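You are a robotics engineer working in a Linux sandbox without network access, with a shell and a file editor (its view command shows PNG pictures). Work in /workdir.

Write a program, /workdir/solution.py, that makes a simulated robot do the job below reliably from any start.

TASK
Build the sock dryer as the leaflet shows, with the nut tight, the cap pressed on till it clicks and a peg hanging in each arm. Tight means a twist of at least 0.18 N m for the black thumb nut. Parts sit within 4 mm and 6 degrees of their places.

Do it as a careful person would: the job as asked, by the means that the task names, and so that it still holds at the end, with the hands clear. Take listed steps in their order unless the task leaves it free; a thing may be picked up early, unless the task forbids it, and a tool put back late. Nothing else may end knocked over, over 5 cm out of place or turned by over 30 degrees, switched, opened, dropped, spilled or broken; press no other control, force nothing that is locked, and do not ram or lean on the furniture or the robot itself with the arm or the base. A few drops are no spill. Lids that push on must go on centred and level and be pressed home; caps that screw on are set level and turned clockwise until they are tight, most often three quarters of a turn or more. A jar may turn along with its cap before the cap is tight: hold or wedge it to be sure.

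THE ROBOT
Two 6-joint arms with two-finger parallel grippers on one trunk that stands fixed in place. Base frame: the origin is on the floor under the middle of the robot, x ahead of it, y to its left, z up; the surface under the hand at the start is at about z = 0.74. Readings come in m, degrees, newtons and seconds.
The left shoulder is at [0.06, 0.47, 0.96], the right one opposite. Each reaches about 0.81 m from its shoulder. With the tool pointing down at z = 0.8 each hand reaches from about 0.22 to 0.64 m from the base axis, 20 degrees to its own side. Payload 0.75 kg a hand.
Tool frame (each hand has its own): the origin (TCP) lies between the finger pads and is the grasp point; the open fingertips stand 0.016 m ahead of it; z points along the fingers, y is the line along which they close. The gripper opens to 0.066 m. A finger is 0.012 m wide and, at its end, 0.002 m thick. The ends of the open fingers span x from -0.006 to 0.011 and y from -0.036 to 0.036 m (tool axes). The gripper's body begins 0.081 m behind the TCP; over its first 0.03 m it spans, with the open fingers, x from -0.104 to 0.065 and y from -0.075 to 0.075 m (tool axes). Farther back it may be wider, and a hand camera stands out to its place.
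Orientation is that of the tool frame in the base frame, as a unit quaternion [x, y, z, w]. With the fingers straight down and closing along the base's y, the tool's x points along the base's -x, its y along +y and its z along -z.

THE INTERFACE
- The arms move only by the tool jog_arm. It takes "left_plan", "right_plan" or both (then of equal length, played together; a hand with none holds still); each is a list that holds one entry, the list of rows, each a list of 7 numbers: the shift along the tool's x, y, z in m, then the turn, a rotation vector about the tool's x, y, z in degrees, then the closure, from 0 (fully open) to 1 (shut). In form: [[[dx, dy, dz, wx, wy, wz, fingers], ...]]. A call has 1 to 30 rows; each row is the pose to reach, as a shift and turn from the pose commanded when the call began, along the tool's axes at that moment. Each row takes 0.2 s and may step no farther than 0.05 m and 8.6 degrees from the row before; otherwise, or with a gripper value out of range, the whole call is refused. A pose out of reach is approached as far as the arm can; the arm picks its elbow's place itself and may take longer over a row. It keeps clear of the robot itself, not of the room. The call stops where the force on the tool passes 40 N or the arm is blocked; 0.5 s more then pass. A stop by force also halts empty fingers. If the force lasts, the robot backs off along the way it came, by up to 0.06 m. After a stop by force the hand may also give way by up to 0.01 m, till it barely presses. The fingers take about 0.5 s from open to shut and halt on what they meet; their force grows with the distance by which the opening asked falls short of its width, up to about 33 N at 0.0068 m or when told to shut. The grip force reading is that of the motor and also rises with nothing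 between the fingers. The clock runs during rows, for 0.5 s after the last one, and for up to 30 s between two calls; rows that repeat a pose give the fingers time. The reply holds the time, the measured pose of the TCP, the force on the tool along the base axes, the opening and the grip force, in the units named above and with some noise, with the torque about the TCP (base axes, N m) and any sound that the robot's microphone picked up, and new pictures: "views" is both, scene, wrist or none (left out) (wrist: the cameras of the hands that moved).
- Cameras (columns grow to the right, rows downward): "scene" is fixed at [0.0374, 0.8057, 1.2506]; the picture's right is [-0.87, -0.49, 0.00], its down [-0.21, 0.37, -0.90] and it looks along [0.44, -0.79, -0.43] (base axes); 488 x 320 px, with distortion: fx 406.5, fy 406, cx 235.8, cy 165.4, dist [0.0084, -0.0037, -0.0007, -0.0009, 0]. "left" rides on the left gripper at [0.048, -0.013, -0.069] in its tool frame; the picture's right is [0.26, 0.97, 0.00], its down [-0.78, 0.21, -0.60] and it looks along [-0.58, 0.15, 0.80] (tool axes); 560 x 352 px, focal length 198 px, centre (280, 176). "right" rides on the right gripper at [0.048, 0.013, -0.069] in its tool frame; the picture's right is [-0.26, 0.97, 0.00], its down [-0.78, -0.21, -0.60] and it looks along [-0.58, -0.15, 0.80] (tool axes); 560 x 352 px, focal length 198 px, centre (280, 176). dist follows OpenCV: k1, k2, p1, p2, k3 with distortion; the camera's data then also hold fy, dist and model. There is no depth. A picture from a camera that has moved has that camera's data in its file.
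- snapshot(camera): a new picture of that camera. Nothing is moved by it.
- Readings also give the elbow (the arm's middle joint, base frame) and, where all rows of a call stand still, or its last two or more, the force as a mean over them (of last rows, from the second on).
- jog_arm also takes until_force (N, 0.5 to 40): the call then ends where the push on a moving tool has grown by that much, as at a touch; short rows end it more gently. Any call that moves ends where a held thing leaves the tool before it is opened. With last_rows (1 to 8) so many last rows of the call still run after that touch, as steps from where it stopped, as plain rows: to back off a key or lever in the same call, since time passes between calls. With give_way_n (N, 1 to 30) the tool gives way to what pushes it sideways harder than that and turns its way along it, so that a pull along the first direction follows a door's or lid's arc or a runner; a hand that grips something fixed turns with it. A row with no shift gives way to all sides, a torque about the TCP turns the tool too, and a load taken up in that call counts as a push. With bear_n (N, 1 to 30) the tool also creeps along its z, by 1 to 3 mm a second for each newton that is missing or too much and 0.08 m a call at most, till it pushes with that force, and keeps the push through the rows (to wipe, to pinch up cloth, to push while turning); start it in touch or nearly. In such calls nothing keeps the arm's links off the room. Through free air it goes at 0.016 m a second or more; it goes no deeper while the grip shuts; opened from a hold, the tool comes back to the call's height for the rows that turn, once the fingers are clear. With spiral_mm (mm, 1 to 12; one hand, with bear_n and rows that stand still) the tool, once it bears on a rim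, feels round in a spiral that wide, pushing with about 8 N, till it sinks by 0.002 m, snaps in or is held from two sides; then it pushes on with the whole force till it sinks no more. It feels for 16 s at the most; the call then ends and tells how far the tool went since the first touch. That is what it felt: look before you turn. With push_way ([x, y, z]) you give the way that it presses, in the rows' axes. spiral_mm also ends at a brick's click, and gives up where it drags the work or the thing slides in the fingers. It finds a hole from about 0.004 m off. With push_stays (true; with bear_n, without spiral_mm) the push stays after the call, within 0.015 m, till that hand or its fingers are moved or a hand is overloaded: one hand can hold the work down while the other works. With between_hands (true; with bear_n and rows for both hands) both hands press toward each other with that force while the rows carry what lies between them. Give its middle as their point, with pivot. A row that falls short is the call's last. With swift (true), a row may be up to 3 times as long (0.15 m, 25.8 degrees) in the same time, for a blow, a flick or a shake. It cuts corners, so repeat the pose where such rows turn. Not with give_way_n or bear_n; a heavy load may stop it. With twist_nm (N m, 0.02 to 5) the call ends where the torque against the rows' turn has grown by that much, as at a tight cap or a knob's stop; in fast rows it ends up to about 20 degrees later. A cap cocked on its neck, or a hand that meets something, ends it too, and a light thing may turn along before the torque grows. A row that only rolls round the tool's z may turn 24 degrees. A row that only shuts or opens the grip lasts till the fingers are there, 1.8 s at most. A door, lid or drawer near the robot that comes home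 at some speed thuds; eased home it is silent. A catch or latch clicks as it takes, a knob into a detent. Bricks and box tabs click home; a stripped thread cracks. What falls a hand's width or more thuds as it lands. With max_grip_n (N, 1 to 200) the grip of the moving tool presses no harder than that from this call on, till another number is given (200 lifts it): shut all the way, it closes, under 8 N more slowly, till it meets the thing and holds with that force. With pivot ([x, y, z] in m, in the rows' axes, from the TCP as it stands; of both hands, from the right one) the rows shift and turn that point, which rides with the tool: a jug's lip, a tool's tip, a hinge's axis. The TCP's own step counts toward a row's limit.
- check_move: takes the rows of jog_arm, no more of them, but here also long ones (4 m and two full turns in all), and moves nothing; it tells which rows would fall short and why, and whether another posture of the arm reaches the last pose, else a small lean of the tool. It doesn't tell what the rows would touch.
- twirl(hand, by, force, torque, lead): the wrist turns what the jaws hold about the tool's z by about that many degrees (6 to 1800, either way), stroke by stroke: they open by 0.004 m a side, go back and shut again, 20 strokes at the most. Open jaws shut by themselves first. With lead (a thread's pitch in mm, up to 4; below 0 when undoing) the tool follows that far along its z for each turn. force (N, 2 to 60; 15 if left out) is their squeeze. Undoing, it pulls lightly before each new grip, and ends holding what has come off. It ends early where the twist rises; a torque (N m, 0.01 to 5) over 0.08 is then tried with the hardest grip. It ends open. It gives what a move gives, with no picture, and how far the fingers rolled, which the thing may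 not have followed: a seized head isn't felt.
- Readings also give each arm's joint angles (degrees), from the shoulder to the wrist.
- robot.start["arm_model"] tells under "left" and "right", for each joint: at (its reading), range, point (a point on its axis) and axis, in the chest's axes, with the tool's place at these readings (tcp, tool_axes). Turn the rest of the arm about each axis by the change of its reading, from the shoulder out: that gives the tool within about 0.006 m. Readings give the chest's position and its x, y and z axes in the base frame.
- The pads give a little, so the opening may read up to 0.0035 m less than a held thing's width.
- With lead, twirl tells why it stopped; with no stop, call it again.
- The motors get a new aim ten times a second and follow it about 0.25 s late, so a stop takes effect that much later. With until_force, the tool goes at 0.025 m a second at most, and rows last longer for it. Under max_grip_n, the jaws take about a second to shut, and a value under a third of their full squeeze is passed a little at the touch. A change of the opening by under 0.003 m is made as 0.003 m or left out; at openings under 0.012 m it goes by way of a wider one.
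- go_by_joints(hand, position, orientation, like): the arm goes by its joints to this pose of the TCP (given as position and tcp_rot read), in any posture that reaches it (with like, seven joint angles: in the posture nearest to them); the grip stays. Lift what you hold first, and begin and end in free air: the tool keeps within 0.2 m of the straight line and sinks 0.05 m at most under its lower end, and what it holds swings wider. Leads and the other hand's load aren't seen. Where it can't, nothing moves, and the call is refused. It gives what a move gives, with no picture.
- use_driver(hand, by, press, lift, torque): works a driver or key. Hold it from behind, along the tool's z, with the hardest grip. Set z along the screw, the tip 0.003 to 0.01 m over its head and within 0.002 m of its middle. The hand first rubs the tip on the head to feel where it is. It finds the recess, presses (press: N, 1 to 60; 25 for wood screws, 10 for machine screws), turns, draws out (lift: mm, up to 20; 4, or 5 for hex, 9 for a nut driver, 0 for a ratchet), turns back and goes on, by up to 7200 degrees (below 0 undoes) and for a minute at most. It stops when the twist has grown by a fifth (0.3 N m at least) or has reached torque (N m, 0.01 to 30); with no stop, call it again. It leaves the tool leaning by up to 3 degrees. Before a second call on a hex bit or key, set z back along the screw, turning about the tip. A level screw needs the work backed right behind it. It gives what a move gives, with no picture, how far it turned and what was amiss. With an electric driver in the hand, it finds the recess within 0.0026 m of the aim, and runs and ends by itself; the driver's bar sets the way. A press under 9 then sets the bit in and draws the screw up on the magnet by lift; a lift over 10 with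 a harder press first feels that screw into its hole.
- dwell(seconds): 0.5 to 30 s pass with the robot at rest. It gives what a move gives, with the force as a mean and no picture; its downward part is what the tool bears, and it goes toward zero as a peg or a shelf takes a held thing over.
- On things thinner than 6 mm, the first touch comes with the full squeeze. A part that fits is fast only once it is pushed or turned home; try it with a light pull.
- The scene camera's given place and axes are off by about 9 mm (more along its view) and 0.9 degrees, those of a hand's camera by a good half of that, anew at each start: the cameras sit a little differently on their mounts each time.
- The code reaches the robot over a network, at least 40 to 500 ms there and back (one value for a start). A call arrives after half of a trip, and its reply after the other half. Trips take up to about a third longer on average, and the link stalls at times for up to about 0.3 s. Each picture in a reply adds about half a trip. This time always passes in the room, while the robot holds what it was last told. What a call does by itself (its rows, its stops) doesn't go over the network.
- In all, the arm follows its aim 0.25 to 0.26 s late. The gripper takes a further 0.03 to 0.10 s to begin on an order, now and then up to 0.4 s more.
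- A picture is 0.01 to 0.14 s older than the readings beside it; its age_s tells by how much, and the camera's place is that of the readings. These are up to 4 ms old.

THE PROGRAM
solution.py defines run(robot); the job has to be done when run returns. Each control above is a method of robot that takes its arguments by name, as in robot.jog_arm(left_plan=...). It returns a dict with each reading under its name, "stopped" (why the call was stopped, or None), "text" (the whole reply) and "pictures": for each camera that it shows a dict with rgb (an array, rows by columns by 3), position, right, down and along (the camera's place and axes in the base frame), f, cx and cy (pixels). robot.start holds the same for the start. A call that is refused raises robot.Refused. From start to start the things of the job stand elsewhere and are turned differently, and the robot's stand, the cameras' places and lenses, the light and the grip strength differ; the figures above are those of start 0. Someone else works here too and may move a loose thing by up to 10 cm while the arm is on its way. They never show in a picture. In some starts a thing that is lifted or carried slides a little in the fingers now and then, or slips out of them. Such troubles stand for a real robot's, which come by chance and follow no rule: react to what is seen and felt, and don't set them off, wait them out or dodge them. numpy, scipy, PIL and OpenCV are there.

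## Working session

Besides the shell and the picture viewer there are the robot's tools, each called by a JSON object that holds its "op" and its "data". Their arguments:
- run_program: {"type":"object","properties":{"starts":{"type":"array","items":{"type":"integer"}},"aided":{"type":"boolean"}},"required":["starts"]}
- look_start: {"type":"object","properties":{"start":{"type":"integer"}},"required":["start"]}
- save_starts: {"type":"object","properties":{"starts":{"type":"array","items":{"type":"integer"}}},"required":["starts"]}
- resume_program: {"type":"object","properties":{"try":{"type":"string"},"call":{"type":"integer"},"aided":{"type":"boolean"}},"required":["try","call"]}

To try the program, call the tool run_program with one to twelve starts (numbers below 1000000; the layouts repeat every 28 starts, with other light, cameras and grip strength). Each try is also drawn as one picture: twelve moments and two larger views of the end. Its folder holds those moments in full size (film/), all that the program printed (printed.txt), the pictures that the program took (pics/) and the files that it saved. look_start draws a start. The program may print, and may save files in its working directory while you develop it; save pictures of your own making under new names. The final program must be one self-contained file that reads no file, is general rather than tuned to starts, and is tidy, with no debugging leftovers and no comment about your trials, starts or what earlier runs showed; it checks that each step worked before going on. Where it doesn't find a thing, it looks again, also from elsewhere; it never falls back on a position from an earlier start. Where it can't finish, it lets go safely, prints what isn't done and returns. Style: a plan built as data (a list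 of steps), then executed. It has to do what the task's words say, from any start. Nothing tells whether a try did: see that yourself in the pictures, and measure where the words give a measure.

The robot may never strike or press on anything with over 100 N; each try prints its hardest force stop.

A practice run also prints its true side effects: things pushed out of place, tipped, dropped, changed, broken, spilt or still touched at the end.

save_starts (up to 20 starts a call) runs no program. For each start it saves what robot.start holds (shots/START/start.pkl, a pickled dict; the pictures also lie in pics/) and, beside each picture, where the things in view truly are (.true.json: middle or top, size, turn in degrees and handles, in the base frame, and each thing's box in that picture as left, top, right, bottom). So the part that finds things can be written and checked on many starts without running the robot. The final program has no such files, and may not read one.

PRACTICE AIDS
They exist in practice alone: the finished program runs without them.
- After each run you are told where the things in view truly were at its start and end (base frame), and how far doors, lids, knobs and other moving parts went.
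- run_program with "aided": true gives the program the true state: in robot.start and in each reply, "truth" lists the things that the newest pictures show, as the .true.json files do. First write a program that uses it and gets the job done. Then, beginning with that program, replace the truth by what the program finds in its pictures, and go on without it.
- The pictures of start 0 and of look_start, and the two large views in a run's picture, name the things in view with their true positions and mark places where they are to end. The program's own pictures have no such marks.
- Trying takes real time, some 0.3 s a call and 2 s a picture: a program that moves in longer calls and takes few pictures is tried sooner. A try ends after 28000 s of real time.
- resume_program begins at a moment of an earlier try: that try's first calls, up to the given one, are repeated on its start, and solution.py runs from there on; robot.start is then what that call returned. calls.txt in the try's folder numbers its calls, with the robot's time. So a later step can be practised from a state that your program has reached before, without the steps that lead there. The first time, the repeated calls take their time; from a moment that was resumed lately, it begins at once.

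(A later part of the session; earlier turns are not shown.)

```bash
cd /workdir; cat src/a_math.py src/b_shapes.py src/c_models.py
```

```text
from collections import namedtuple
from contextlib import suppress
from functools import cache, cached_property, partial
from itertools import product

import cv2
import numpy as np
from scipy.linalg import block_diag
from scipy.ndimage import uniform_filter
from scipy.sparse.csgraph import dijkstra
from scipy.spatial.transform import Rotation

DEG = np.pi / 180
EYE = np.eye(4)


# ---------------------------------------------------------------- poses (4 x 4, or stacks of them)

def turn(axis, angle):
    """Rotation about x, y or z (0, 1, 2)."""
    angle = np.asarray(angle, float)
    T = np.tile(EYE, angle.shape + (1, 1))
    i, j = (axis + 1) % 3, (axis + 2) % 3
    T[..., i, i] = T[..., j, j] = np.cos(angle)
    T[..., j, i] = np.sin(angle)
    T[..., i, j] = -T[..., j, i]
    return T


def at(x=0.0, y=0.0, z=0.0):
    """Translation."""
    p = np.stack(np.broadcast_arrays(x, y, z), -1)
    T = np.tile(EYE, p.shape[:-1] + (1, 1))
    T[..., :3, 3] = p
    return T


def pose(six):
    """Pose from a shift and a rotation vector."""
    six = np.asarray(six, float)
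    T = at(six[..., 0], six[..., 1], six[..., 2])
    T[..., :3, :3] = Rotation.from_rotvec(six[..., 3:].reshape(-1, 3)).as_matrix().reshape(six.shape[:-1] + (3, 3))
    return T


def six(T):
    """Shift and rotation vector of a pose."""
    w = Rotation.from_matrix(T[..., :3, :3].reshape(-1, 3, 3)).as_rotvec()
    return np.concatenate([T[..., :3, 3], w.reshape(T.shape[:-2] + (3,))], -1)


def inv(T):
    return np.linalg.inv(T)


def carry(T, points):
    """Points (n x 3) taken along by a pose."""
    return points @ np.swapaxes(T[..., :3, :3], -1, -2) + T[..., None, :3, 3]


def norm(v):
    return np.linalg.norm(v, axis=-1)


def apart(A, B):
    """Distance and angle between two poses."""
    d = six(inv(A) @ B)
    return norm(d[..., :3]), norm(d[..., 3:])


def near(A, B, distance, degrees):
    shift, angle = apart(A, B)
    return shift < distance and angle < degrees * DEG


def about(points, T):
    """The motion T, made about some points in place of the origin."""
    shift = at(*np.moveaxis(points, -1, 0))
    return shift @ T @ inv(shift)


def blend(A, B, count):
    """Poses along the straight way from A (left out) to B."""
    return A @ pose(np.linspace(0, 1, count + 1)[1:, None] * six(inv(A) @ B))


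def wrap(angle, period=2 * np.pi):
    return (angle + period / 2) % period - period / 2


def ramp(x, zero, one):
    return np.clip((x - zero) / (one - zero), 0, 1)


def grid(*axes):
    """All combinations of the given values, one array for each."""
    return [a.ravel() for a in np.meshgrid(*axes, indexing='ij')]


# ---------------------------------------------------------------- kinematics

SHOULDER = np.array([0.06, 0.47, 0.96])
UPPER_ARM, ELBOW_OFFSET, FOREARM, WRIST = 0.3, 0.05955, 0.3, 0.1998
LOW = np.array([-175, -104, 2, -175, -105, -175]) * DEG
HIGH = np.array([175, 70, 178, 175, 122, 175]) * DEG
FLANGE = at(WRIST) @ turn(1, 90 * DEG)
DOWN = turn(1, 180 * DEG)


def links(q, shoulder):
    """Frames of upper arm, forearm and tool."""
    upper = shoulder @ turn(2, q[..., 0]) @ turn(1, q[..., 1])
    fore = upper @ at(ELBOW_OFFSET, 0, UPPER_ARM) @ turn(1, q[..., 2] - 90 * DEG)
    tool = fore @ at(FOREARM) @ turn(0, q[..., 3]) @ turn(1, q[..., 4]) @ turn(0, q[..., 5]) @ FLANGE
    return upper, fore, tool


def joints_for(tool, shoulder):
    """Both postures of the wrist that reach a pose (nan where it is out of reach)."""
    W = inv(shoulder) @ tool @ inv(FLANGE)
    x, y, z = np.moveaxis(W[..., :3, 3], -1, 0)
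    r, upper = np.hypot(x, y), np.hypot(UPPER_ARM, ELBOW_OFFSET)
    d = np.hypot(r, z)
    cosine = (upper ** 2 + d ** 2 - FOREARM ** 2) / (2 * upper * d)
    lean = np.arctan2(r, z) - np.arccos(np.where(abs(cosine) < 1, cosine, np.nan))
    pitch = np.arctan2(upper * np.cos(lean) - z, r - upper * np.sin(lean))
    waist, lift = np.arctan2(y, x), lean - np.arctan2(ELBOW_OFFSET, UPPER_ARM)
    M = turn(1, -pitch) @ turn(2, -waist) @ W
    bend = np.arccos(np.clip(M[..., 0, 0], -1, 1))
    return np.stack([np.stack([waist, lift, pitch + 90 * DEG - lift, np.arctan2(s * M[..., 1, 0], -s * M[..., 2, 0]),
                               s * bend, np.arctan2(s * M[..., 0, 1], s * M[..., 0, 2])], -1) for s in (1, -1)])


# ---------------------------------------------------------------- shapes

ROOM = 0.03
# Styles of edges: a rounded one shows only in outline, and an absent one marks a face as plain.
SHARP, ROUNDED, ABSENT = 0, 1, -1


def ring(radius, z, corners=36, x=0.0, y=0.0, start=0.0):
    a = start + np.arange(corners) * 2 * np.pi / corners
    return np.c_[x + radius * np.cos(a), y + radius * np.sin(a), np.full(corners, z)]


def oblong(x0, x1, y0, y1, z):
    return np.array([[x0, y0, z], [x1, y0, z], [x1, y1, z], [x0, y1, z]], float)


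def unit(v):
    return v / norm(v)[..., None]


def along(a, b, step):
    """Evenly spread points between a and b."""
    count = int(norm(b - a) / step + 0.37) + 1
    return a + (b - a) * ((np.arange(count) + 0.5) / count)[:, None]


def depth_in(solids, points):
    """How far each point lies inside each convex solid (below 0: outside)."""
    planes = solids.reshape(-1, 4).astype(np.float32)
    heights = planes[:, :3] @ points.T.astype(np.float32) + planes[:, 3:]
    return -heights.reshape(solids.shape[:2] + (-1,)).max(1).T


class Shape:
    """Edge samples (point, direction, two face normals, style, piece), skin samples (point, normal) and convex solids."""

    def __init__(self, step, colour=None):
        self.step, self.colour = step, colour
        self.edges, self.skin, self.solids, self.balls, self.corners = [], [], [], [], []

    def line(self, a, b, normal, other, style=SHARP):
        self.edges += [[*p, *unit(b - a), *normal, *other, style, len(self.solids)] for p in along(a, b, self.step)]

    def hole(self, outline, up=1, style=SHARP):
        for a, b in zip(outline, np.roll(outline, -1, 0)):
            self.line(a, b, (0, 0, up), (0, 0, up), style)
        return self

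    def loft(self, low, high, rims=(True, True), sides=True, solid=True):
        """A convex body between two level outlines."""
        count, middle = len(low), (low + high) / 2
        out = unit(np.cross(np.roll(middle, -1, 0) - middle, high - low))
        for i in range(count):
            j = (i + 1) % count
            for outline, up, drawn in zip((low, high), (-1, 1), rims):
                if drawn:
                    self.line(outline[i], outline[j], (0, 0, up), out[i])
            if sides:
                self.line(low[i], high[i], out[i - 1], out[i], ROUNDED if count >= 12 else SHARP)
            if count < 16 or i % 2:
                for share in along(np.zeros(1), np.ones(1), 0.005 / norm(high[i] - low[i])):
                    self.skin += [[*p, *out[i]] for p in along(*(low + share * (high - low))[[i, j]], 0.005)]
        if solid:
            few = slice(None, None, max(1, count // 12))
            normals = np.r_[out[few], [[0, 0, -1], [0, 0, 1]]]
            planes = np.c_[normals, -(normals * np.r_[low[few], low[:1], high[:1]]).sum(1)]
            planes[:-2, 3] += 0.03 * norm(low[0] - low.mean(0)) * (count >= 12)
            self.solids.append(planes[np.arange(14) % len(planes)])
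            self.corners += [*low[few], *high[few]]
            self.balls.append([*middle.mean(0), norm(np.r_[low, high] - middle.mean(0)).max()])
            for outline, up in ((low, -1), (high, 1)):
                x, y = grid(*[along(outline[:, k].min()[None], outline[:, k].max()[None], 0.005)[:, 0] for k in (0, 1)])
                face = np.c_[x, y, np.full(len(x), outline[0, 2])]
                self.skin += [[*p, 0, 0, up] for p in face[depth_in(self.solids[-1][None], face)[:, 0] > -1e-4]]
        return self

    def box(self, x0, x1, y0, y1, z0, z1, **options):
        return self.loft(oblong(x0, x1, y0, y1, z0), oblong(x0, x1, y0, y1, z1), **options)

    def post(self, radius, z0, z1, corners=36, x=0.0, **options):
        return self.loft(ring(radius, z0, corners, x), ring(radius, z1, corners, x), **options)

    def done(self, bores=()):
        """Drops the samples that lie inside the body or over a bore (x, radius)."""
        for name in ('edges', 'skin', 'solids', 'balls', 'corners'):
            setattr(self, name, np.array(getattr(self, name), float))
        points, split = self.edges[:, :3], 4e-4 * (self.edges[:, 6:9] - self.edges[:, 9:12])
        buried = np.maximum(depth_in(self.solids, points + split), depth_in(self.solids, points - split)).max(1)
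        self.edges = self.edges[(buried < 1e-4) | (self.edges[:, 12] == ROUNDED)]
        keep = depth_in(self.solids, self.skin[:, :3] + 5e-4 * self.skin[:, 3:]).max(1) < 0
        for x, radius in bores:
            keep &= np.hypot(self.skin[:, 0] - x, self.skin[:, 1]) > radius
        self.skin = self.skin[keep]
        return self

    @cached_property
    def field(self):
        low, high = self.corners.min(0) - ROOM, self.corners.max(0) + ROOM
        cell = norm(high - low) / 150
        axes = [np.arange(a, b, cell) for a, b in zip(low, high)]
        depth = [depth_in(self.solids, np.transpose(grid([x], *axes[1:]))).max(1) for x in axes[0]]
        return low.astype(np.float32), np.float32(1 / cell), -np.reshape(depth, [len(a) for a in axes])

    def distance(self, points):
        """How near the nearest of these points comes to the shape, up to ROOM (below 0: inside)."""
        low, scale, values = self.field
        cells = (points - low) * scale + 0.5
        cells = cells[((cells >= 0) & (cells < values.shape)).all(1)].astype(np.int32)
        return values[tuple(cells.T)].min(initial=ROOM)


class Body:
    """Something with a pose T. It may ride on a base, and it may have a home pose from which it strays little."""
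    base = home = None

    def __init__(self, local, base=None):
        self.local, self.base = local, base

    @property
    def T(self):
        return self.base.T @ self.local if self.base else self.local

    @property
    def place(self):
        return self.T[:3, 3]

    def ride(self, base):
        self.local, self.base = inv(base.T) @ self.T if base else self.T, base
        return self

    def chain(self):
        return [self] + (self.base.chain() if self.base else [])


class Thing(Body):
    """A body with a shape."""

    def __init__(self, kind, local, base=None):
        super().__init__(local, base)
        self.kind, self.shape, self.rating = kind, SHAPES[kind], 0

    def skin(self):
        return np.c_[carry(self.T, self.shape.skin[:, :3]), self.shape.skin[:, 3:] @ self.T[:3, :3].T]

    def points(self, shrink=0):
        skin = self.shape.skin
        return carry(self.T, skin[:, :3] - shrink * skin[:, 3:] if shrink else np.r_[skin[:, :3], self.shape.corners])

    def solids(self):
        return self.shape.solids @ inv(self.T)

    def balls(self):
        return np.c_[carry(self.T, self.shape.balls[:, :3]), self.shape.balls[:, 3]]


# ---------------------------------------------------------------- the parts and the gripper

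TABLE, BOARD = 0.740, 0.749
BOARD_SPAN, TABLE_EDGE, LEAFLET = (-0.195, 0.1345, -0.44, 0.4395), -0.24, (0.17, -0.03)
BASE_RADIUS, BASE_TOP, HEXAGON_TOP, MAST_TOP = 0.071, 0.761, 0.926, 0.971
SOCKET, TENON, RING = 0.020, -0.051, 0.041
RACK = at(0.0755, -0.175 - 0.047 * np.arange(6), 0.789) @ turn(2, np.pi / 2)


def make_parts():
    """Board, rim and mast have their origin under the mast, the parts at their middle."""
    board = Shape(0.008).box(*BOARD_SPAN, TABLE, BOARD, rims=(False, True), sides=False)
    board.skin = []
    for x in (0.0161, 0.0681):
        board.box(x - 0.004, x + 0.004, 0.1554, 0.4245, BOARD, 0.7696, rims=(False, True))
    board.box(0.0582, 0.0922, -0.4352, -0.1502, 0.7995, 0.8065)
    for y in (-0.4352, -0.158):
        board.box(0.0582, 0.0922, y, y + 0.0078, BOARD, 0.7995, rims=(False, False))

    rim = Shape(0.008).box(*BOARD_SPAN, TABLE, BOARD, rims=(False, True), sides=False).hole(ring(BASE_RADIUS, BASE_TOP, 60)[::-1])

    mast = Shape(0.004).post(BASE_RADIUS, BOARD, BASE_TOP, 60, rims=(False, True)).post(0.0068, 0.769, 0.924, 6, rims=(False, False))
    mast.loft(ring(BASE_RADIUS, BASE_TOP, 12), ring(0.01, 0.769, 12), rims=(False, False), sides=False)
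    mast.post(0.0039, 0.928, MAST_TOP, 12, rims=(False, True))

    dish = Shape(0.003, 'teal').loft(ring(0.0395, -0.021, 60), ring(0.046, -0.0011, 60), solid=False).hole(ring(0.0427, -0.0011, 60))
    dish.post(0.0395, -0.021, -0.0164, 60, rims=(False, False), sides=False).hole(ring(0.0394, -0.0164, 60))
    for a in np.arange(12) * 30 * DEG:
        wall = [carry(turn(2, a), oblong(r - 0.003, r - 0.001, -0.26 * r, 0.26 * r, z)) for r, z in ((0.0415, -0.0164), (0.045, -0.0011))]
        dish.loft(*wall, rims=(False, False), sides=False)
    dish.post(0.0127, -0.0164, 0.021, rims=(False, True)).hole(ring(0.007, 0.021, 24)).hole(ring(0.007, -0.021, 24), -1)

    sleeve = Shape(0.003, 'white').post(0.013, -0.021, 0.021).hole(ring(0.007, 0.021, 24)).hole(ring(0.007, -0.021, 24), -1)

    hub = Shape(0.003, 'teal').post(0.029, -0.0117, 0.0117, 48)
    hub.hole(ring(0.0069, 0.0117, 6, start=30 * DEG)).hole(ring(0.0069, -0.0117, 6, start=30 * DEG), -1)
    for a in np.arange(6) * 60 * DEG:
        hub.hole(carry(turn(2, a), oblong(SOCKET - 0.0045, SOCKET + 0.0045, -0.0045, 0.0045, 0.0117)))
    for radius in (SOCKET - 0.0042, SOCKET + 0.0046):
        hub.hole(ring(radius, -0.0117), -1, ABSENT)

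    arm = Shape(0.003, 'white').box(-0.055, 0.03, -0.0046, 0.0046, 0.0031, 0.016).box(-0.055, -0.047, -0.0043, 0.0043, -0.0145, 0.0031)
    arm.post(0.0132, 0.0031, 0.016, x=RING).hole(ring(0.0074, 0.016, 24, RING)).hole(ring(0.0074, 0.0031, 24, RING), -1)

    disc = Shape(0.003, 'yellow').post(0.0271, -0.0047, 0.0047, 48).hole(ring(0.0042, 0.0047, 16)).hole(ring(0.0042, -0.0047, 16), -1)

    nut = Shape(0.003, 'black').post(0.0156, -0.0018, 0.008).post(0.0075, -0.008, -0.0018, rims=(True, False)).hole(ring(0.004, 0.008, 16))

    cap = Shape(0.003, 'teal').post(0.0085, -0.010, 0.004, rims=(True, False)).loft(ring(0.0085, 0.004), ring(0.005, 0.01), rims=(False, True))

    peg = Shape(0.003, 'pink').post(0.011, 0.018, 0.0287).post(0.0066, 0.009, 0.018, rims=(True, False))
    peg.box(-0.0054, 0.0054, -0.0036, 0.0036, -0.018, 0.009, rims=(False, False))
    peg.loft(oblong(-0.0038, 0.0038, -0.0036, 0.0036, -0.03), oblong(-0.0054, 0.0054, -0.0036, 0.0036, -0.018), rims=(True, False))

    return dict(board=board.done(), rim=rim.done(), mast=mast.done(), dish=dish.done([(0, 0.008)]), sleeve=sleeve.done([(0, 0.008)]),
                hub=hub.done([(0, 0.008)]), arm=arm.done([(RING, 0.008)]), disc=disc.done([(0, 0.005)]),
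                nut=nut.done([(0, 0.005)]), cap=cap.done(), peg=peg.done())


def make_hand():
    """One finger (its inner face at y = 0) and the gripper's body, in the tool frame."""
    tip, waist = oblong(-0.001, 0.011, 0, 0.002, 0.016), oblong(-0.013, 0.025, 0.004, 0.021, -0.04)
    bulge, root = oblong(-0.016, 0.034, 0.004, 0.026, -0.05), oblong(-0.018, 0.034, 0.005, 0.027, -0.063)
    finger = Shape(0.02).loft(waist, tip).loft(bulge, waist).loft(root, bulge).box(-0.018, 0.025, 0.005, 0.027, -0.081, -0.063)
    body = Shape(0.02).box(-0.026, 0.03, -0.075, 0.075, -0.124, -0.081).box(-0.032, 0.032, -0.032, 0.032, -0.225, -0.124)
    body.box(-0.104, -0.026, -0.024, 0.024, -0.14, -0.094).box(0.03, 0.065, -0.025, 0.025, -0.09, -0.064)
    return dict(finger=finger.done(), palm=body.done())


def hand_at(tool, width):
    """Body and fingers of a gripper."""
    return [Thing('palm', tool)] + [Thing('finger', tool @ side @ at(0, width / 2)) for side in (EYE, np.diag([1.0, -1, 1, 1]))]


SHAPES = make_parts() | make_hand()
FINGER, PALM = SHAPES['finger'], SHAPES['palm']
OPEN, PAD = 0.066, np.array([0.005, 0, 0.011])
```

```bash
cd /workdir; cat src/d_arm.py src/e_vision.py
```

```text
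# ---------------------------------------------------------------- arms

SAG = np.array([0, 1.16, 1.03, 3, 1, 0]) * DEG
FRICTION = np.array([0.12, 0.275, 0.34, 0.15, 0.15, 0.15]) * DEG
FRICTION_PER_LOAD = np.array([0, 0.5, 0, 0, 1, 0]) * DEG
STIFFNESS = np.array([73, 260, 245, 41, 120, 10])
# How far an arm may be from its drawing: base pose, joint zeros, bending under load, camera mount.
ERROR_SIZES = np.r_[0.04, 0.04, 0.004, np.array([0.3, 0.3, 5, 0.6, 0.5, 0.5, 3.5, 2, 3, 0.1, 0.3, 0.5, 0.5, 0.8, 0.1]) * DEG,
                    0.0035, 0.0035, 0.007, np.full(3, 0.35 * DEG)]
GRIP_FORCE = 30


class Setback(Exception):
    """A step didn't go as planned."""


class Blocked(Setback):
    """No move was made."""


def nudges(count):
    return np.r_[np.zeros((1, count)), np.eye(count) * 1e-5]


class Arm(Body):
    """One arm: its readings, its true kinematics as far as learnt, and moves that allow for sag and friction."""

    def __init__(self, robot, side):
        self.robot, self.side, self.way = robot, side, 1 if side == 'left' else -1
        self.signs = np.array([-self.way, 1, 1, -self.way, 1, -self.way])
        self.shoulder = at(*SHOULDER * [1, self.way, 1])
        self.mount = at(0.0477, -0.0126 * self.way, -0.0685) @ turn(2, 165.17 * DEG * self.way) @ turn(1, 36.62 * DEG) @ turn(2, -90 * DEG)
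        self.errors, self.drift, self.sightings, self.trail = np.zeros(len(ERROR_SIZES)), EYE, [], []
        self.other = self.held = self.lost = self.command = self.way_out = None
        self.closure, self.slack, self.bias, self.sounds = 0.0, np.zeros(6), np.zeros(6), ''
        self.whim, self.anchored = np.zeros((2, 6)), False
        self.read(robot.start)

    @property
    def local(self):
        return self.tool(self.q)

    def slopes(self, q, point=np.zeros(3)):
        """Where a point of the tool is by the drawing, and how each joint moves it."""
        places = (links(q[..., None, :] + nudges(6), self.shoulder)[2] @ [*point, 1])[..., :3]
        return places[..., 0, :], (places[..., 1:, :] - places[..., :1, :]) / 1e-5

    def read(self, reply):
        """Takes the joint angles from a reply, sharpened by its reading of the tool's place."""
        q = np.delete(reply[self.side + '_joint angles'], 2) * DEG * self.signs
        place, J = self.slopes(q)
        self.q = q + J @ np.linalg.solve(J.T @ J + np.eye(3) * 0.03, reply[self.side + '_position'] - place)
        self.width, self.force, self.torque = (reply[f'{self.side}_{name}'] for name in ('width', 'contact_force', 'torque'))

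    def call(self, control, **arguments):
        try:
            reply = getattr(self.robot, control)(**arguments)
        except self.robot.Refused as refusal:
            self.command = None
            raise Blocked(f'the {self.side} arm cannot go on ({refusal})')
        for arm in (self, self.other):
            arm.read(reply)
            arm.sounds += str(reply.get('heard', ''))
            if reply['stopped'] or any('out of reach' in key for key in reply):
                arm.command = None
        for arm in (self, self.other):
            if arm.held and (arm.width < max(0.3 * arm.grip - 0.002, 0.002) or arm is self and 'left the tool' in str(reply['stopped'])):
                arm.lost, arm.held = arm.held.ride(None), None
                raise Setback(f'the {arm.lost.kind} slipped out of the {arm.side} hand')
        return reply

    def heard_click(self):
        """Whether something has clicked home and not popped off since."""
        return max(self.sounds.rfind('click'), self.sounds.rfind('snap')) > self.sounds.rfind('pop')

    def twist(self, point):
        """The torque on the tool about the upright through a point."""
        return (self.torque + np.cross(self.place - point, self.force))[2]

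    def loads(self, q):
        """Gravity's torque on each joint, as a lever of the hand's weight."""
        upper, fore, tool = links(q, self.shoulder)
        elbow, wrist, hand = fore[..., :3, 3], carry(fore, np.array([[FOREARM, 0, 0]]))[..., 0, :], tool[..., :3, 3]
        hand = (hand + wrist) / 2 - wrist
        roll = fore @ turn(0, q[..., 3])
        levers = [(upper[..., :3, 1], hand + 1.6 * (wrist - elbow) + 2.6 * (elbow - upper[..., :3, 3])),
                  (upper[..., :3, 1], hand + 1.6 * (wrist - elbow)), (fore[..., :3, 0], hand), (roll[..., :3, 1], hand)]
        torques = [axis[..., 1] * lever[..., 0] - axis[..., 0] * lever[..., 1] for axis, lever in levers]
        return np.stack([0 * torques[0], *torques, 0 * torques[0]], -1)

    def frames(self, q, errors=None):
        """Where upper arm, forearm and tool truly are at these readings."""
        e = self.errors if errors is None else errors
        return links(q + e[..., 6:12] + e[..., 12:18] * self.loads(q), self.drift @ self.shoulder @ pose(e[..., :6]))

    def tool(self, q):
        return self.frames(q)[2]

    def camera(self, q, errors=None):
        e = self.errors if errors is None else errors
        return self.frames(q, e)[2] @ self.mount @ pose(e[..., 18:])

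    def learn(self):
        """Fits the arm's errors to the camera poses that the pictures have shown."""
        q, seen, weights = map(np.array, zip(*self.sightings))
        self.drift = EYE
        for _ in range(4):
            miss = six(inv(self.camera(q, self.errors + nudges(len(self.errors))[:, None])) @ seen)
            J = np.moveaxis(miss[0] - miss[1:], 0, -1) / 1e-5
            surprise = np.einsum('ni,nij,nj->n', miss[0], weights, miss[0])
            JW = np.swapaxes(J, 1, 2) @ weights / (1 + surprise / max(12, 2 * np.median(surprise)))[:, None, None]
            self.errors = self.errors + np.linalg.solve((JW @ J).sum(0) + np.diag(ERROR_SIZES ** -2),
                                                        (JW @ miss[0][..., None]).sum(0)[:, 0] - self.errors / ERROR_SIZES ** 2)

    def postures(self, tool):
        """The readings at which the tool truly has this pose, for both postures of the wrist."""
        q = joints_for(tool, self.drift @ self.shoulder @ pose(self.errors[:6])) - self.errors[6:12]
        return q - self.errors[12:18] * self.loads(q - self.errors[12:18] * self.loads(q))

    def points(self, q, width=None):
        """The whole arm, with what it holds, as an obstacle."""
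        upper, fore, tool = self.frames(q)
        rod = np.concatenate([ring(0.038, z, 10) for z in np.linspace(0, 0.3, 16)])
        hand = [thing.points()[::3] for thing in hand_at(tool, width or self.width)]
        load = [Thing(self.held.kind, tool @ self.held.local).points()] if self.held else []
        return np.concatenate([*hand, *load, carry(upper, rod), carry(fore @ turn(1, 90 * DEG), rod)])

    def between(self, path, step):
        """The path, cut into pieces over which no part of the hand goes farther than the step."""
        out = [path[0]]
        for a, b in zip(path, path[1:]):
            tools = links(np.linspace(a, b, 9), self.shoulder)[2]
            shift, angle = apart(tools[:-1], tools[1:])
            size = max(8 * shift.max() / step, 8 * angle.max() / (step * 2.9), abs(b - a).max() / (step * 4.5))
            out += list(np.linspace(a, b, int(size) + 2)[1:])
        return np.array(out)

    def trace(self, tools, q):
        """The postures that lead on from q along a row of tool poses, or None where the arm can't follow them smoothly."""
        path = [q]
        for both in np.swapaxes(self.postures(np.array(tools)), 0, 1):
            path.append(min(path[-1] + wrap(both - path[-1]), key=lambda q: abs(q - path[-1]).sum()))
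        path = np.array(path)
        return path[1:] if ((path[1:] > LOW) & (path[1:] < HIGH)).all() and abs(np.diff(path, axis=0)).max() < 25 * DEG else None

    def line(self, q, tools, step=0.008):
        """The postures that lead on from q through some tool poses in straight lines."""
        line = [self.tool(q)]
        for T in tools:
            shift, angle = apart(line[-1], T)
            line += list(blend(line[-1], T, int(max(shift, 0.3 * angle) / step) + 1))
        path = self.trace(line[1:], q)
        if path is None:
            raise Setback(f'the {self.side} arm cannot reach that far')
        return path

    def anchor(self):
        """After a stop the commanded pose is unknown: commands the pose where the arm stands, or else guesses that it is that."""
        if self.command is None:
            aim = self.q - SAG * self.loads(self.q) + self.bias
            T = links(aim, self.shoulder)[2]
            self.anchored = False
            with suppress(Blocked):
                self.call('go_by_joints', hand=self.side, position=T[:3, 3].tolist(), like=np.insert(aim * self.signs / DEG, 2, 0).tolist(),
                          orientation=Rotation.from_matrix(T[:3, :3]).as_quat().tolist())
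                self.anchored = True
            self.command, self.slack = aim, np.zeros(6)

    def play(self, aims, step=0.045, **options):
        """Commands a row of postures. Tells whether all of them ran."""
        self.anchor()
        aims = self.between([self.command, *aims], step)[1:]
        for i in range(0, len(aims), 30):
            part, start = aims[i:i + 30], links(self.command, self.shoulder)[2]
            rows = np.c_[six(inv(start) @ links(part, self.shoulder)[2]) / [1, 1, 1, DEG, DEG, DEG], np.full(len(part), self.closure)]
            self.command = part[-1]
            self.call('jog_arm', **{self.side + '_plan': [rows.tolist()]}, **options)
            if self.command is None:
                return False
        return True

    def follow(self, path, step=0.035, **options):
        """Makes the soft joints follow straight pieces between postures. Tells whether they were not stopped."""
        self.anchor()
        path, aims = self.between([self.q, *path], step), []
        for before, q, load in zip(path, path[1:], self.loads(path[1:])):
            self.slack = np.clip(self.slack + (q - before) / (0.08 * DEG), -1, 1)
            aims.append(q - SAG * load + (FRICTION + FRICTION_PER_LOAD * abs(load)) * self.slack + self.bias)
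        return self.play([*aims, aims[-1]], **options)

    def go(self, path):
        if not self.follow(path):
            raise Setback(f'the {self.side} arm was stopped')

    def glide(self, *tools, step=0.008):
        self.go(self.line(self.q, tools, step))

    def settle(self, tool, tolerance, tries=3):
        """Goes to a pose in free air and corrects till the readings show it there."""
        for _ in range(tries):
            path = self.line(self.q, [tool])
            self.go(path)
            miss = path[-1] - self.q
            self.bias = np.clip(self.bias + 0.8 * miss - 0.3 * np.clip(miss, -0.4 * DEG, 0.4 * DEG), -2 * DEG, 2 * DEG)
            if norm((self.place - tool[:3, 3]) * [1, 1, 0.5]) < tolerance:
                break

    def push(self, tools, point, forces, step=0.006):
        """Aims at these poses, and so much beyond them that a point of the tool pushes with these forces."""
        path = np.array([self.line(self.q, [tool], 0.02)[-1] for tool in tools])
        give = (self.slopes(path, point)[1] @ np.array(forces, float)[..., None])[..., 0] / STIFFNESS
        return self.play(path - SAG * self.loads(path) + self.bias + give, step)

    def fingers(self, width, force=200):
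        """Opens to a width, or at 0 grips with a force."""
        self.anchor()
        self.closure = 1 - min(float(width) / OPEN, 1)
        self.play([self.command], max_grip_n=force)

    def take(self, part, aim, grasp, width):
        """Grips a part, having aimed the tool at a pose. Tells whether it is between the fingers."""
        miss = pose(six(about(-PAD, inv(self.T) @ aim)) * [1, 0, 1, 0, 1, 0])
        self.fingers(0, GRIP_FORCE)
        self.call('dwell', seconds=0.5)
        if max(width - 0.007, 0.003) < self.width < width + 0.005:
            self.held, self.grip = part, width
            part.base, part.local, part.home = self, about(PAD, miss) @ inv(grasp), None
        return self.held is part

    def release(self, width):
        part, self.held = self.held.ride(None), None
        self.fingers(width)
        return part


# ---------------------------------------------------------------- pictures

CAMERA_PLAY = np.r_[np.full(3, 0.001), np.full(3, 0.25 * DEG)]


def hidden(points, eye, things, margin):
    """Which points the things, grown by the margin, hide from the eye. What nearly touches the eye is shrunk."""
    solids, balls = np.concatenate([t.solids() for t in things]), np.concatenate([t.balls() for t in things])
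    rays, centres = points - eye, balls[:, :3] - eye
    reach = unit(rays) @ centres.T
    i, j = np.nonzero((norm(centres) ** 2 - reach ** 2 < (balls[:, 3] + 0.003) ** 2) & (reach - balls[:, 3] < norm(rays)[:, None]))
    at_eye = (solids[..., :3] @ eye + solids[..., 3] - margin)[j]
    at_eye += np.maximum(0.006 - at_eye.max(1, keepdims=True), 0)
    rise = (solids[j, :, :3] @ rays[i, :, None])[..., 0]
    crossing = -at_eye / np.where(abs(rise) < 1e-9, 1e-9, rise)
    cut = np.where(rise <= -1e-9, crossing, 0).max(1) < np.where(rise > -1e-9, crossing, 1).min(1)
    return np.bincount(i[cut], minlength=len(points)) > 0


def surround(image):
    """The median around each pixel."""
    small = np.clip(image[2::4, 2::4], 0, 255).astype(np.uint8)
    return cv2.resize(cv2.medianBlur(small, 17).astype(np.float32), image.shape[::-1])


class Picture(Body):
    """A hand camera's picture, with its pose as best known."""

    def __init__(self, arm, data):
        self.arm, self.q, self.width = arm, arm.q, arm.width
        self.other_q, self.other_width = arm.other.q, arm.other.width
        self.f, self.centre = data['f'], np.array([data['cx'], data['cy']]) - 0.5
        self.size = np.array(data['rgb'].shape[1::-1])
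        self.tones = cv2.GaussianBlur(data['rgb'].astype(np.float32), (0, 0), 0.6)
        self.maps, self.woods = {}, None
        self.reset()

    def reset(self):
        """Puts the camera and the grippers where the arms' readings say."""
        self.local = self.home = self.arm.camera(self.q)
        self.fingers = [finger.ride(self) for finger in hand_at(self.arm.tool(self.q), self.width)[1:]]
        self.other_hand = hand_at(self.arm.other.tool(self.other_q), self.other_width)

    def project(self, points, T=None):
        X = carry(inv(self.T if T is None else T), points)
        return X[..., :2] / np.maximum(X[..., 2:], 1e-3) * self.f + self.centre, X[..., 2]

    def rays(self, pixels):
        return np.c_[(pixels - self.centre) / self.f, np.ones(len(pixels))] @ self.T[:3, :3].T

    def shows(self, points, things=()):
        """Which points lie in the picture with nothing in front of them."""
        uv, depth = self.project(points)
        seen = (depth > 0.02) & (uv > 3).all(1) & (uv < self.size - 4).all(1)
        for blinds, margin in ((self.fingers, 0.0012), (self.other_hand, 0.002), (things, -4e-4)):
            if blinds and seen.any():
                seen[seen] = ~hidden(points[seen], self.place, blinds, margin)
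        return seen

    def outline(self, thing, things):
        """The thing's edge samples in view, some pixels apart (in its own frame)."""
        E, view = thing.shape.edges, carry(inv(thing.T), self.place[None]) - thing.shape.edges[:, :3]
        first, second = (view * E[:, 6:9]).sum(1) > 0, (view * E[:, 9:12]).sum(1) > 0
        E = E[np.where(E[:, 12] == ROUNDED, first != second, first | second)]
        uv, across = self.across(E, thing.T)
        cells = np.c_[uv / 3, np.arctan2(*across.T) % np.pi].astype(int) @ [4, 8192, 1]
        E = E[np.unique(cells, return_index=True)[1]]
        return E[self.shows(carry(thing.T, E[:, :3]), things)]

    def across(self, E, T):
        """Pixels of edge samples, and the direction across each edge."""
        uv = self.project(carry(T, E[:, :3]))[0]
        way = self.project(carry(T, E[:, :3] + 1e-4 * E[:, 3:6]))[0] - uv
        return uv, unit(way[:, ::-1] * [-1, 1] + 1e-12)

    def edge_offsets(self, uv, across, width):
        """How far across each sample the nearest clear edge lies, and how clear it is."""
        steps = np.arange(-int(5 * width) - 3, int(5 * width) + 4) / 2
        line = uv[:, None] + steps[:, None] * across[:, None]
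        tones = sum(cv2.remap(self.tones, (line + k * across[:, None, ::-1] * [-1, 1]).astype(np.float32), None, cv2.INTER_CUBIC,
                              borderMode=cv2.BORDER_REPLICATE) for k in (-1, 0, 1)) / 3
        slope = norm(tones[:, 2:] - tones[:, :-2])
        before, peak, after, steps = slope[:, :-2], slope[:, 1:-1], slope[:, 2:], steps[2:-2]
        strength = ((peak >= after) & (peak > before)) * 8 * peak / np.sqrt(abs(tones[:, 2:-2].mean(-1)) + 10)
        merit = np.minimum(strength, 30) * np.exp(-steps ** 2 / (2 * width ** 2))
        best = np.arange(len(uv)), merit.argmax(1)
        fine = 0.25 * (before - after)[best] / np.minimum((before - 2 * peak + after)[best], -1e-6)
        return steps[best[1]] + np.clip(fine, -0.25, 0.25), ramp(strength[best], 4, 16)

    def wood_offsets(self, uv, across, width):
        """The same for the step from wood to anything else, which can be told from far off."""
        steps, span = np.arange(-int(3 * width) - 14, int(3 * width) + 15), min(int(width) + 2, 14)
        wood = np.cumsum(self.lookup(self.wood(), uv[:, None] + steps[:, None] * across[:, None]), 1)
        step, steps = (2 * wood[:, span:-span] - wood[:, 2 * span:] - wood[:, :-2 * span]) / (2 * span), steps[span:-span] + 0.5
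        best = np.argmax(np.where(step > 0.6, step + 0.3 * np.exp(-steps ** 2 / (2 * width ** 2)), 0), 1)
        return steps[best], ramp(step[np.arange(len(uv)), best], 0.6, 0.9)

    def clear(self, things=()):
        """1 where the picture shows what lies on the table, 0 where a gripper or one of the things stands before it."""
        rays = self.rays(np.c_[tuple(grid(*[np.arange(1.5, n, 4) for n in self.size[::-1]]))][:, ::-1])
        ends = self.place + rays * np.minimum((self.place[2] - 0.79) / np.maximum(-rays[:, 2], 1e-3), 1)[:, None]
        clear = self.shows(ends, things).reshape(-1, self.size[0] // 4).astype(np.uint8)
        return cv2.resize(cv2.erode(clear, None, borderValue=0).astype(np.float32), self.size)

    def wood(self):
        """1 where wood shows, -1 where something else does, 0 behind the grippers."""
        if self.woods is None:
            self.woods = (2 * self.colour('wood') - 1) * self.clear()
        return self.woods

    def colour(self, name):
        """How much each pixel looks like a colour."""
        if name not in self.maps:
            r, g, b = np.moveaxis(self.tones * (1 + 0.8 * (self.tones / 255) ** 5), -1, 0)
            total = r + g + b + 30
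            warm, green = (r - b) / total, (2 * g - r - b) / total
            light, wood = total / (6 * surround(total / 6) + 3), ramp(surround(warm * 500 + 100), 130, 150)
            grey = ramp(warm, 0.12, 0.06) * ramp(abs(green), 0.07, 0.04)
            maps = dict(wood=ramp(warm, 0.06, 0.13), teal=ramp(green - warm, 0.06, 0.14), pink=ramp(green, -0.06, -0.12),
                        yellow=ramp(green, 0.04, 0.07) * ramp(warm, 0.03, 0.07),
                        white=grey * np.maximum(ramp(light, 1.03, 1.15), 0.8 * wood * ramp(light, 0.45, 0.65)),
                        black=ramp(warm, 0.16, 0.08) * ramp(abs(green), 0.1, 0.06) * ramp(light - 0.3 * wood, 0.9, 0.65))
            self.maps = {name: maps[name]}
        return self.maps[name]

    def lookup(self, image, uv):
        flat = np.clip(uv + 0.5, 0, self.size - 1).astype(np.int32) @ np.array([1, self.size[0]], np.int32)
        return image.ravel()[flat]


def spread(thing, frame, millimetres, degrees):
    """How far a thing may be off along and about the axes of a frame, as shifts and turns in its own."""
    T = inv(thing.T) @ frame
    R = T[:3, :3]
    return np.block([[R, np.cross(T[:3, 3], R.T).T], [0 * R, R]]) * np.r_[np.array(millimetres) / 1000, np.array(degrees) * DEG]


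def fit(pictures, things, free=None, widths=(2.5, 1.5, 1, 1), play=CAMERA_PLAY, seek=Picture.edge_offsets, blinds=(), evenly=True):
    """Moves the cameras (by their play, if any) and the free things (by their spreads) till the things' edges meet the pictures'.

    Gives for each thing how much of it met an edge and how much is in view; evenly, each of its pieces counts about 1 in a picture."""
    spreads = {**(free or {}), **{picture: play for picture in pictures if play is not None}}
    slots = {body: np.arange(6 * i, 6 * i + 6) for i, body in enumerate(spreads)}
    homes = inv(np.array([body.local if body.home is None else body.home for body in spreads]))
    stiffness = block_diag(*[inv(S @ S.T) if S.ndim == 2 else np.diag(S ** -2.0) for S in spreads.values()])
    outlines = [[(thing, E) for thing in things for E in [picture.outline(thing, [*things, *blinds])] if len(E)] for picture in pictures]
    for width in widths:
        H, pull = stiffness.copy(), -stiffness @ six(homes @ np.array([body.local for body in spreads])).ravel()
        found = {thing: np.zeros(2) for thing in things}
        for picture, parts in zip(pictures, outlines):
            picture.firmness = np.zeros((6, 6))
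            for thing, E in parts:
                uv, across = picture.across(E, thing.T)
                offset, clear = seek(picture, uv, across, width)
                X = carry(inv(picture.T) @ thing.T, E[:, :3])
                depth = np.maximum(X[:, 2], 0.02)
                slope = np.c_[across, -(across * X[:, :2]).sum(1) / depth] * (picture.f / depth)[:, None]
                blur = (0.5 * width) ** 2 + (2e-4 * picture.f / depth) ** 2
                real, met = E[:, 12] != ABSENT, (abs(offset) < 1.5 * np.sqrt(blur)) & (clear > 0.2)
                weight = real * clear / blur / (1 + offset ** 2 / (4 * blur)) ** 2
                share = 1 / ((E[:, 13] == E[:, 13:]).sum(1) + 10) if evenly else np.full(len(E), 0.025)
                found[thing] += share @ (met == real), share.sum()
                signs = {body: (body in thing.chain()) - (body is picture) for body in (picture, *thing.chain()) if body in spreads}
                if signs:
                    frames = [inv(body.T) @ picture.T for body in signs]
                    J = np.hstack([sign * np.c_[slope @ T[:3, :3].T, np.cross(carry(T, X), slope @ T[:3, :3].T)]
                                   for sign, T in zip(signs.values(), frames)])
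                    index = np.concatenate([slots[body] for body in signs])
                    H[np.ix_(index, index)] += J.T * weight @ J
                    pull[index] += J.T @ (weight * offset)
                    if list(signs) == [picture]:
                        picture.firmness += J.T * weight @ J
        for body, step in zip(spreads, np.linalg.solve(H, pull).reshape(-1, 6)):
            body.local = body.local @ pose(step)
    return found


def rate(*counts):
    """How well some things fit, from 0 to 1."""
    hits, samples = np.sum(counts, 0)
    return hits / (samples + 0.25)


def calibrate(pictures):
    """Lets the arms learn from pictures whose poses were fitted."""
    for picture in pictures:
        weight = picture.firmness @ inv(np.eye(6) + (0.5 * CAMERA_PLAY[:, None]) ** 2 * picture.firmness)
        picture.arm.sightings.append((picture.q, picture.T, weight))
    for arm in {picture.arm for picture in pictures}:
        arm.learn()


def over_board(x, y):
    """How far inside the board's edge a place lies."""
    x0, x1, y0, y1 = BOARD_SPAN
    return np.minimum(np.minimum(x - x0, x1 - x), np.minimum(y - y0, y1 - y))


def best_on_wood(pictures, poses, marks, signs):
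    """The pose at which most marks lie on wood (sign 1) or off it (-1)."""
    match = 0
    for picture in pictures:
        uv, depth = picture.project(marks, inv(poses) @ picture.T)
        match = match + (picture.lookup(picture.wood(), uv) * (depth > 0)) @ signs
    return poses[np.argmax(match)]


def find_board(pictures):
    """The rough pose of the board; from then on it defines the frame that the arms are calibrated in."""
    x, y = grid(np.arange(-0.225, 0.2, 0.015), np.arange(-0.51, 0.52, 0.015))
    inside = np.minimum(over_board(x, y), np.hypot(x, y) - BASE_RADIUS)
    marks, signs = np.c_[x, y, 0 * x + BOARD], np.sign(inside) * (abs(inside) < 0.06)
    x, y, yaw = grid(np.arange(0.3, 0.7, 0.02), np.arange(-0.26, 0.2, 0.02), np.arange(-16, 17, 4) * DEG)
    return best_on_wood(pictures, at(x, y) @ turn(2, yaw), marks[signs != 0], signs[signs != 0])


def align(pictures, layout, reach):
    """Learns the arms' errors afresh from where the pictures show the board; they may be some pixels (reach) off."""
    rim, fixed = [Thing('rim', layout)], [Thing('board', layout), Thing('mast', layout)]
    rounds = [(rim, Picture.wood_offsets, width) for width in (40, 30, 20, 15, 10, 7, 5, 4, 3, 2) if width <= reach]
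    for things, seek, width in rounds + [(fixed, Picture.edge_offsets, width) for width in (2, 2, 1.5, 1)]:
        for picture in pictures:
            picture.reset()
            picture.arm.sightings.clear()
            fit([picture], things, widths=[width] * 2, play=4 * width * CAMERA_PLAY, seek=seek)
        calibrate(pictures)
```

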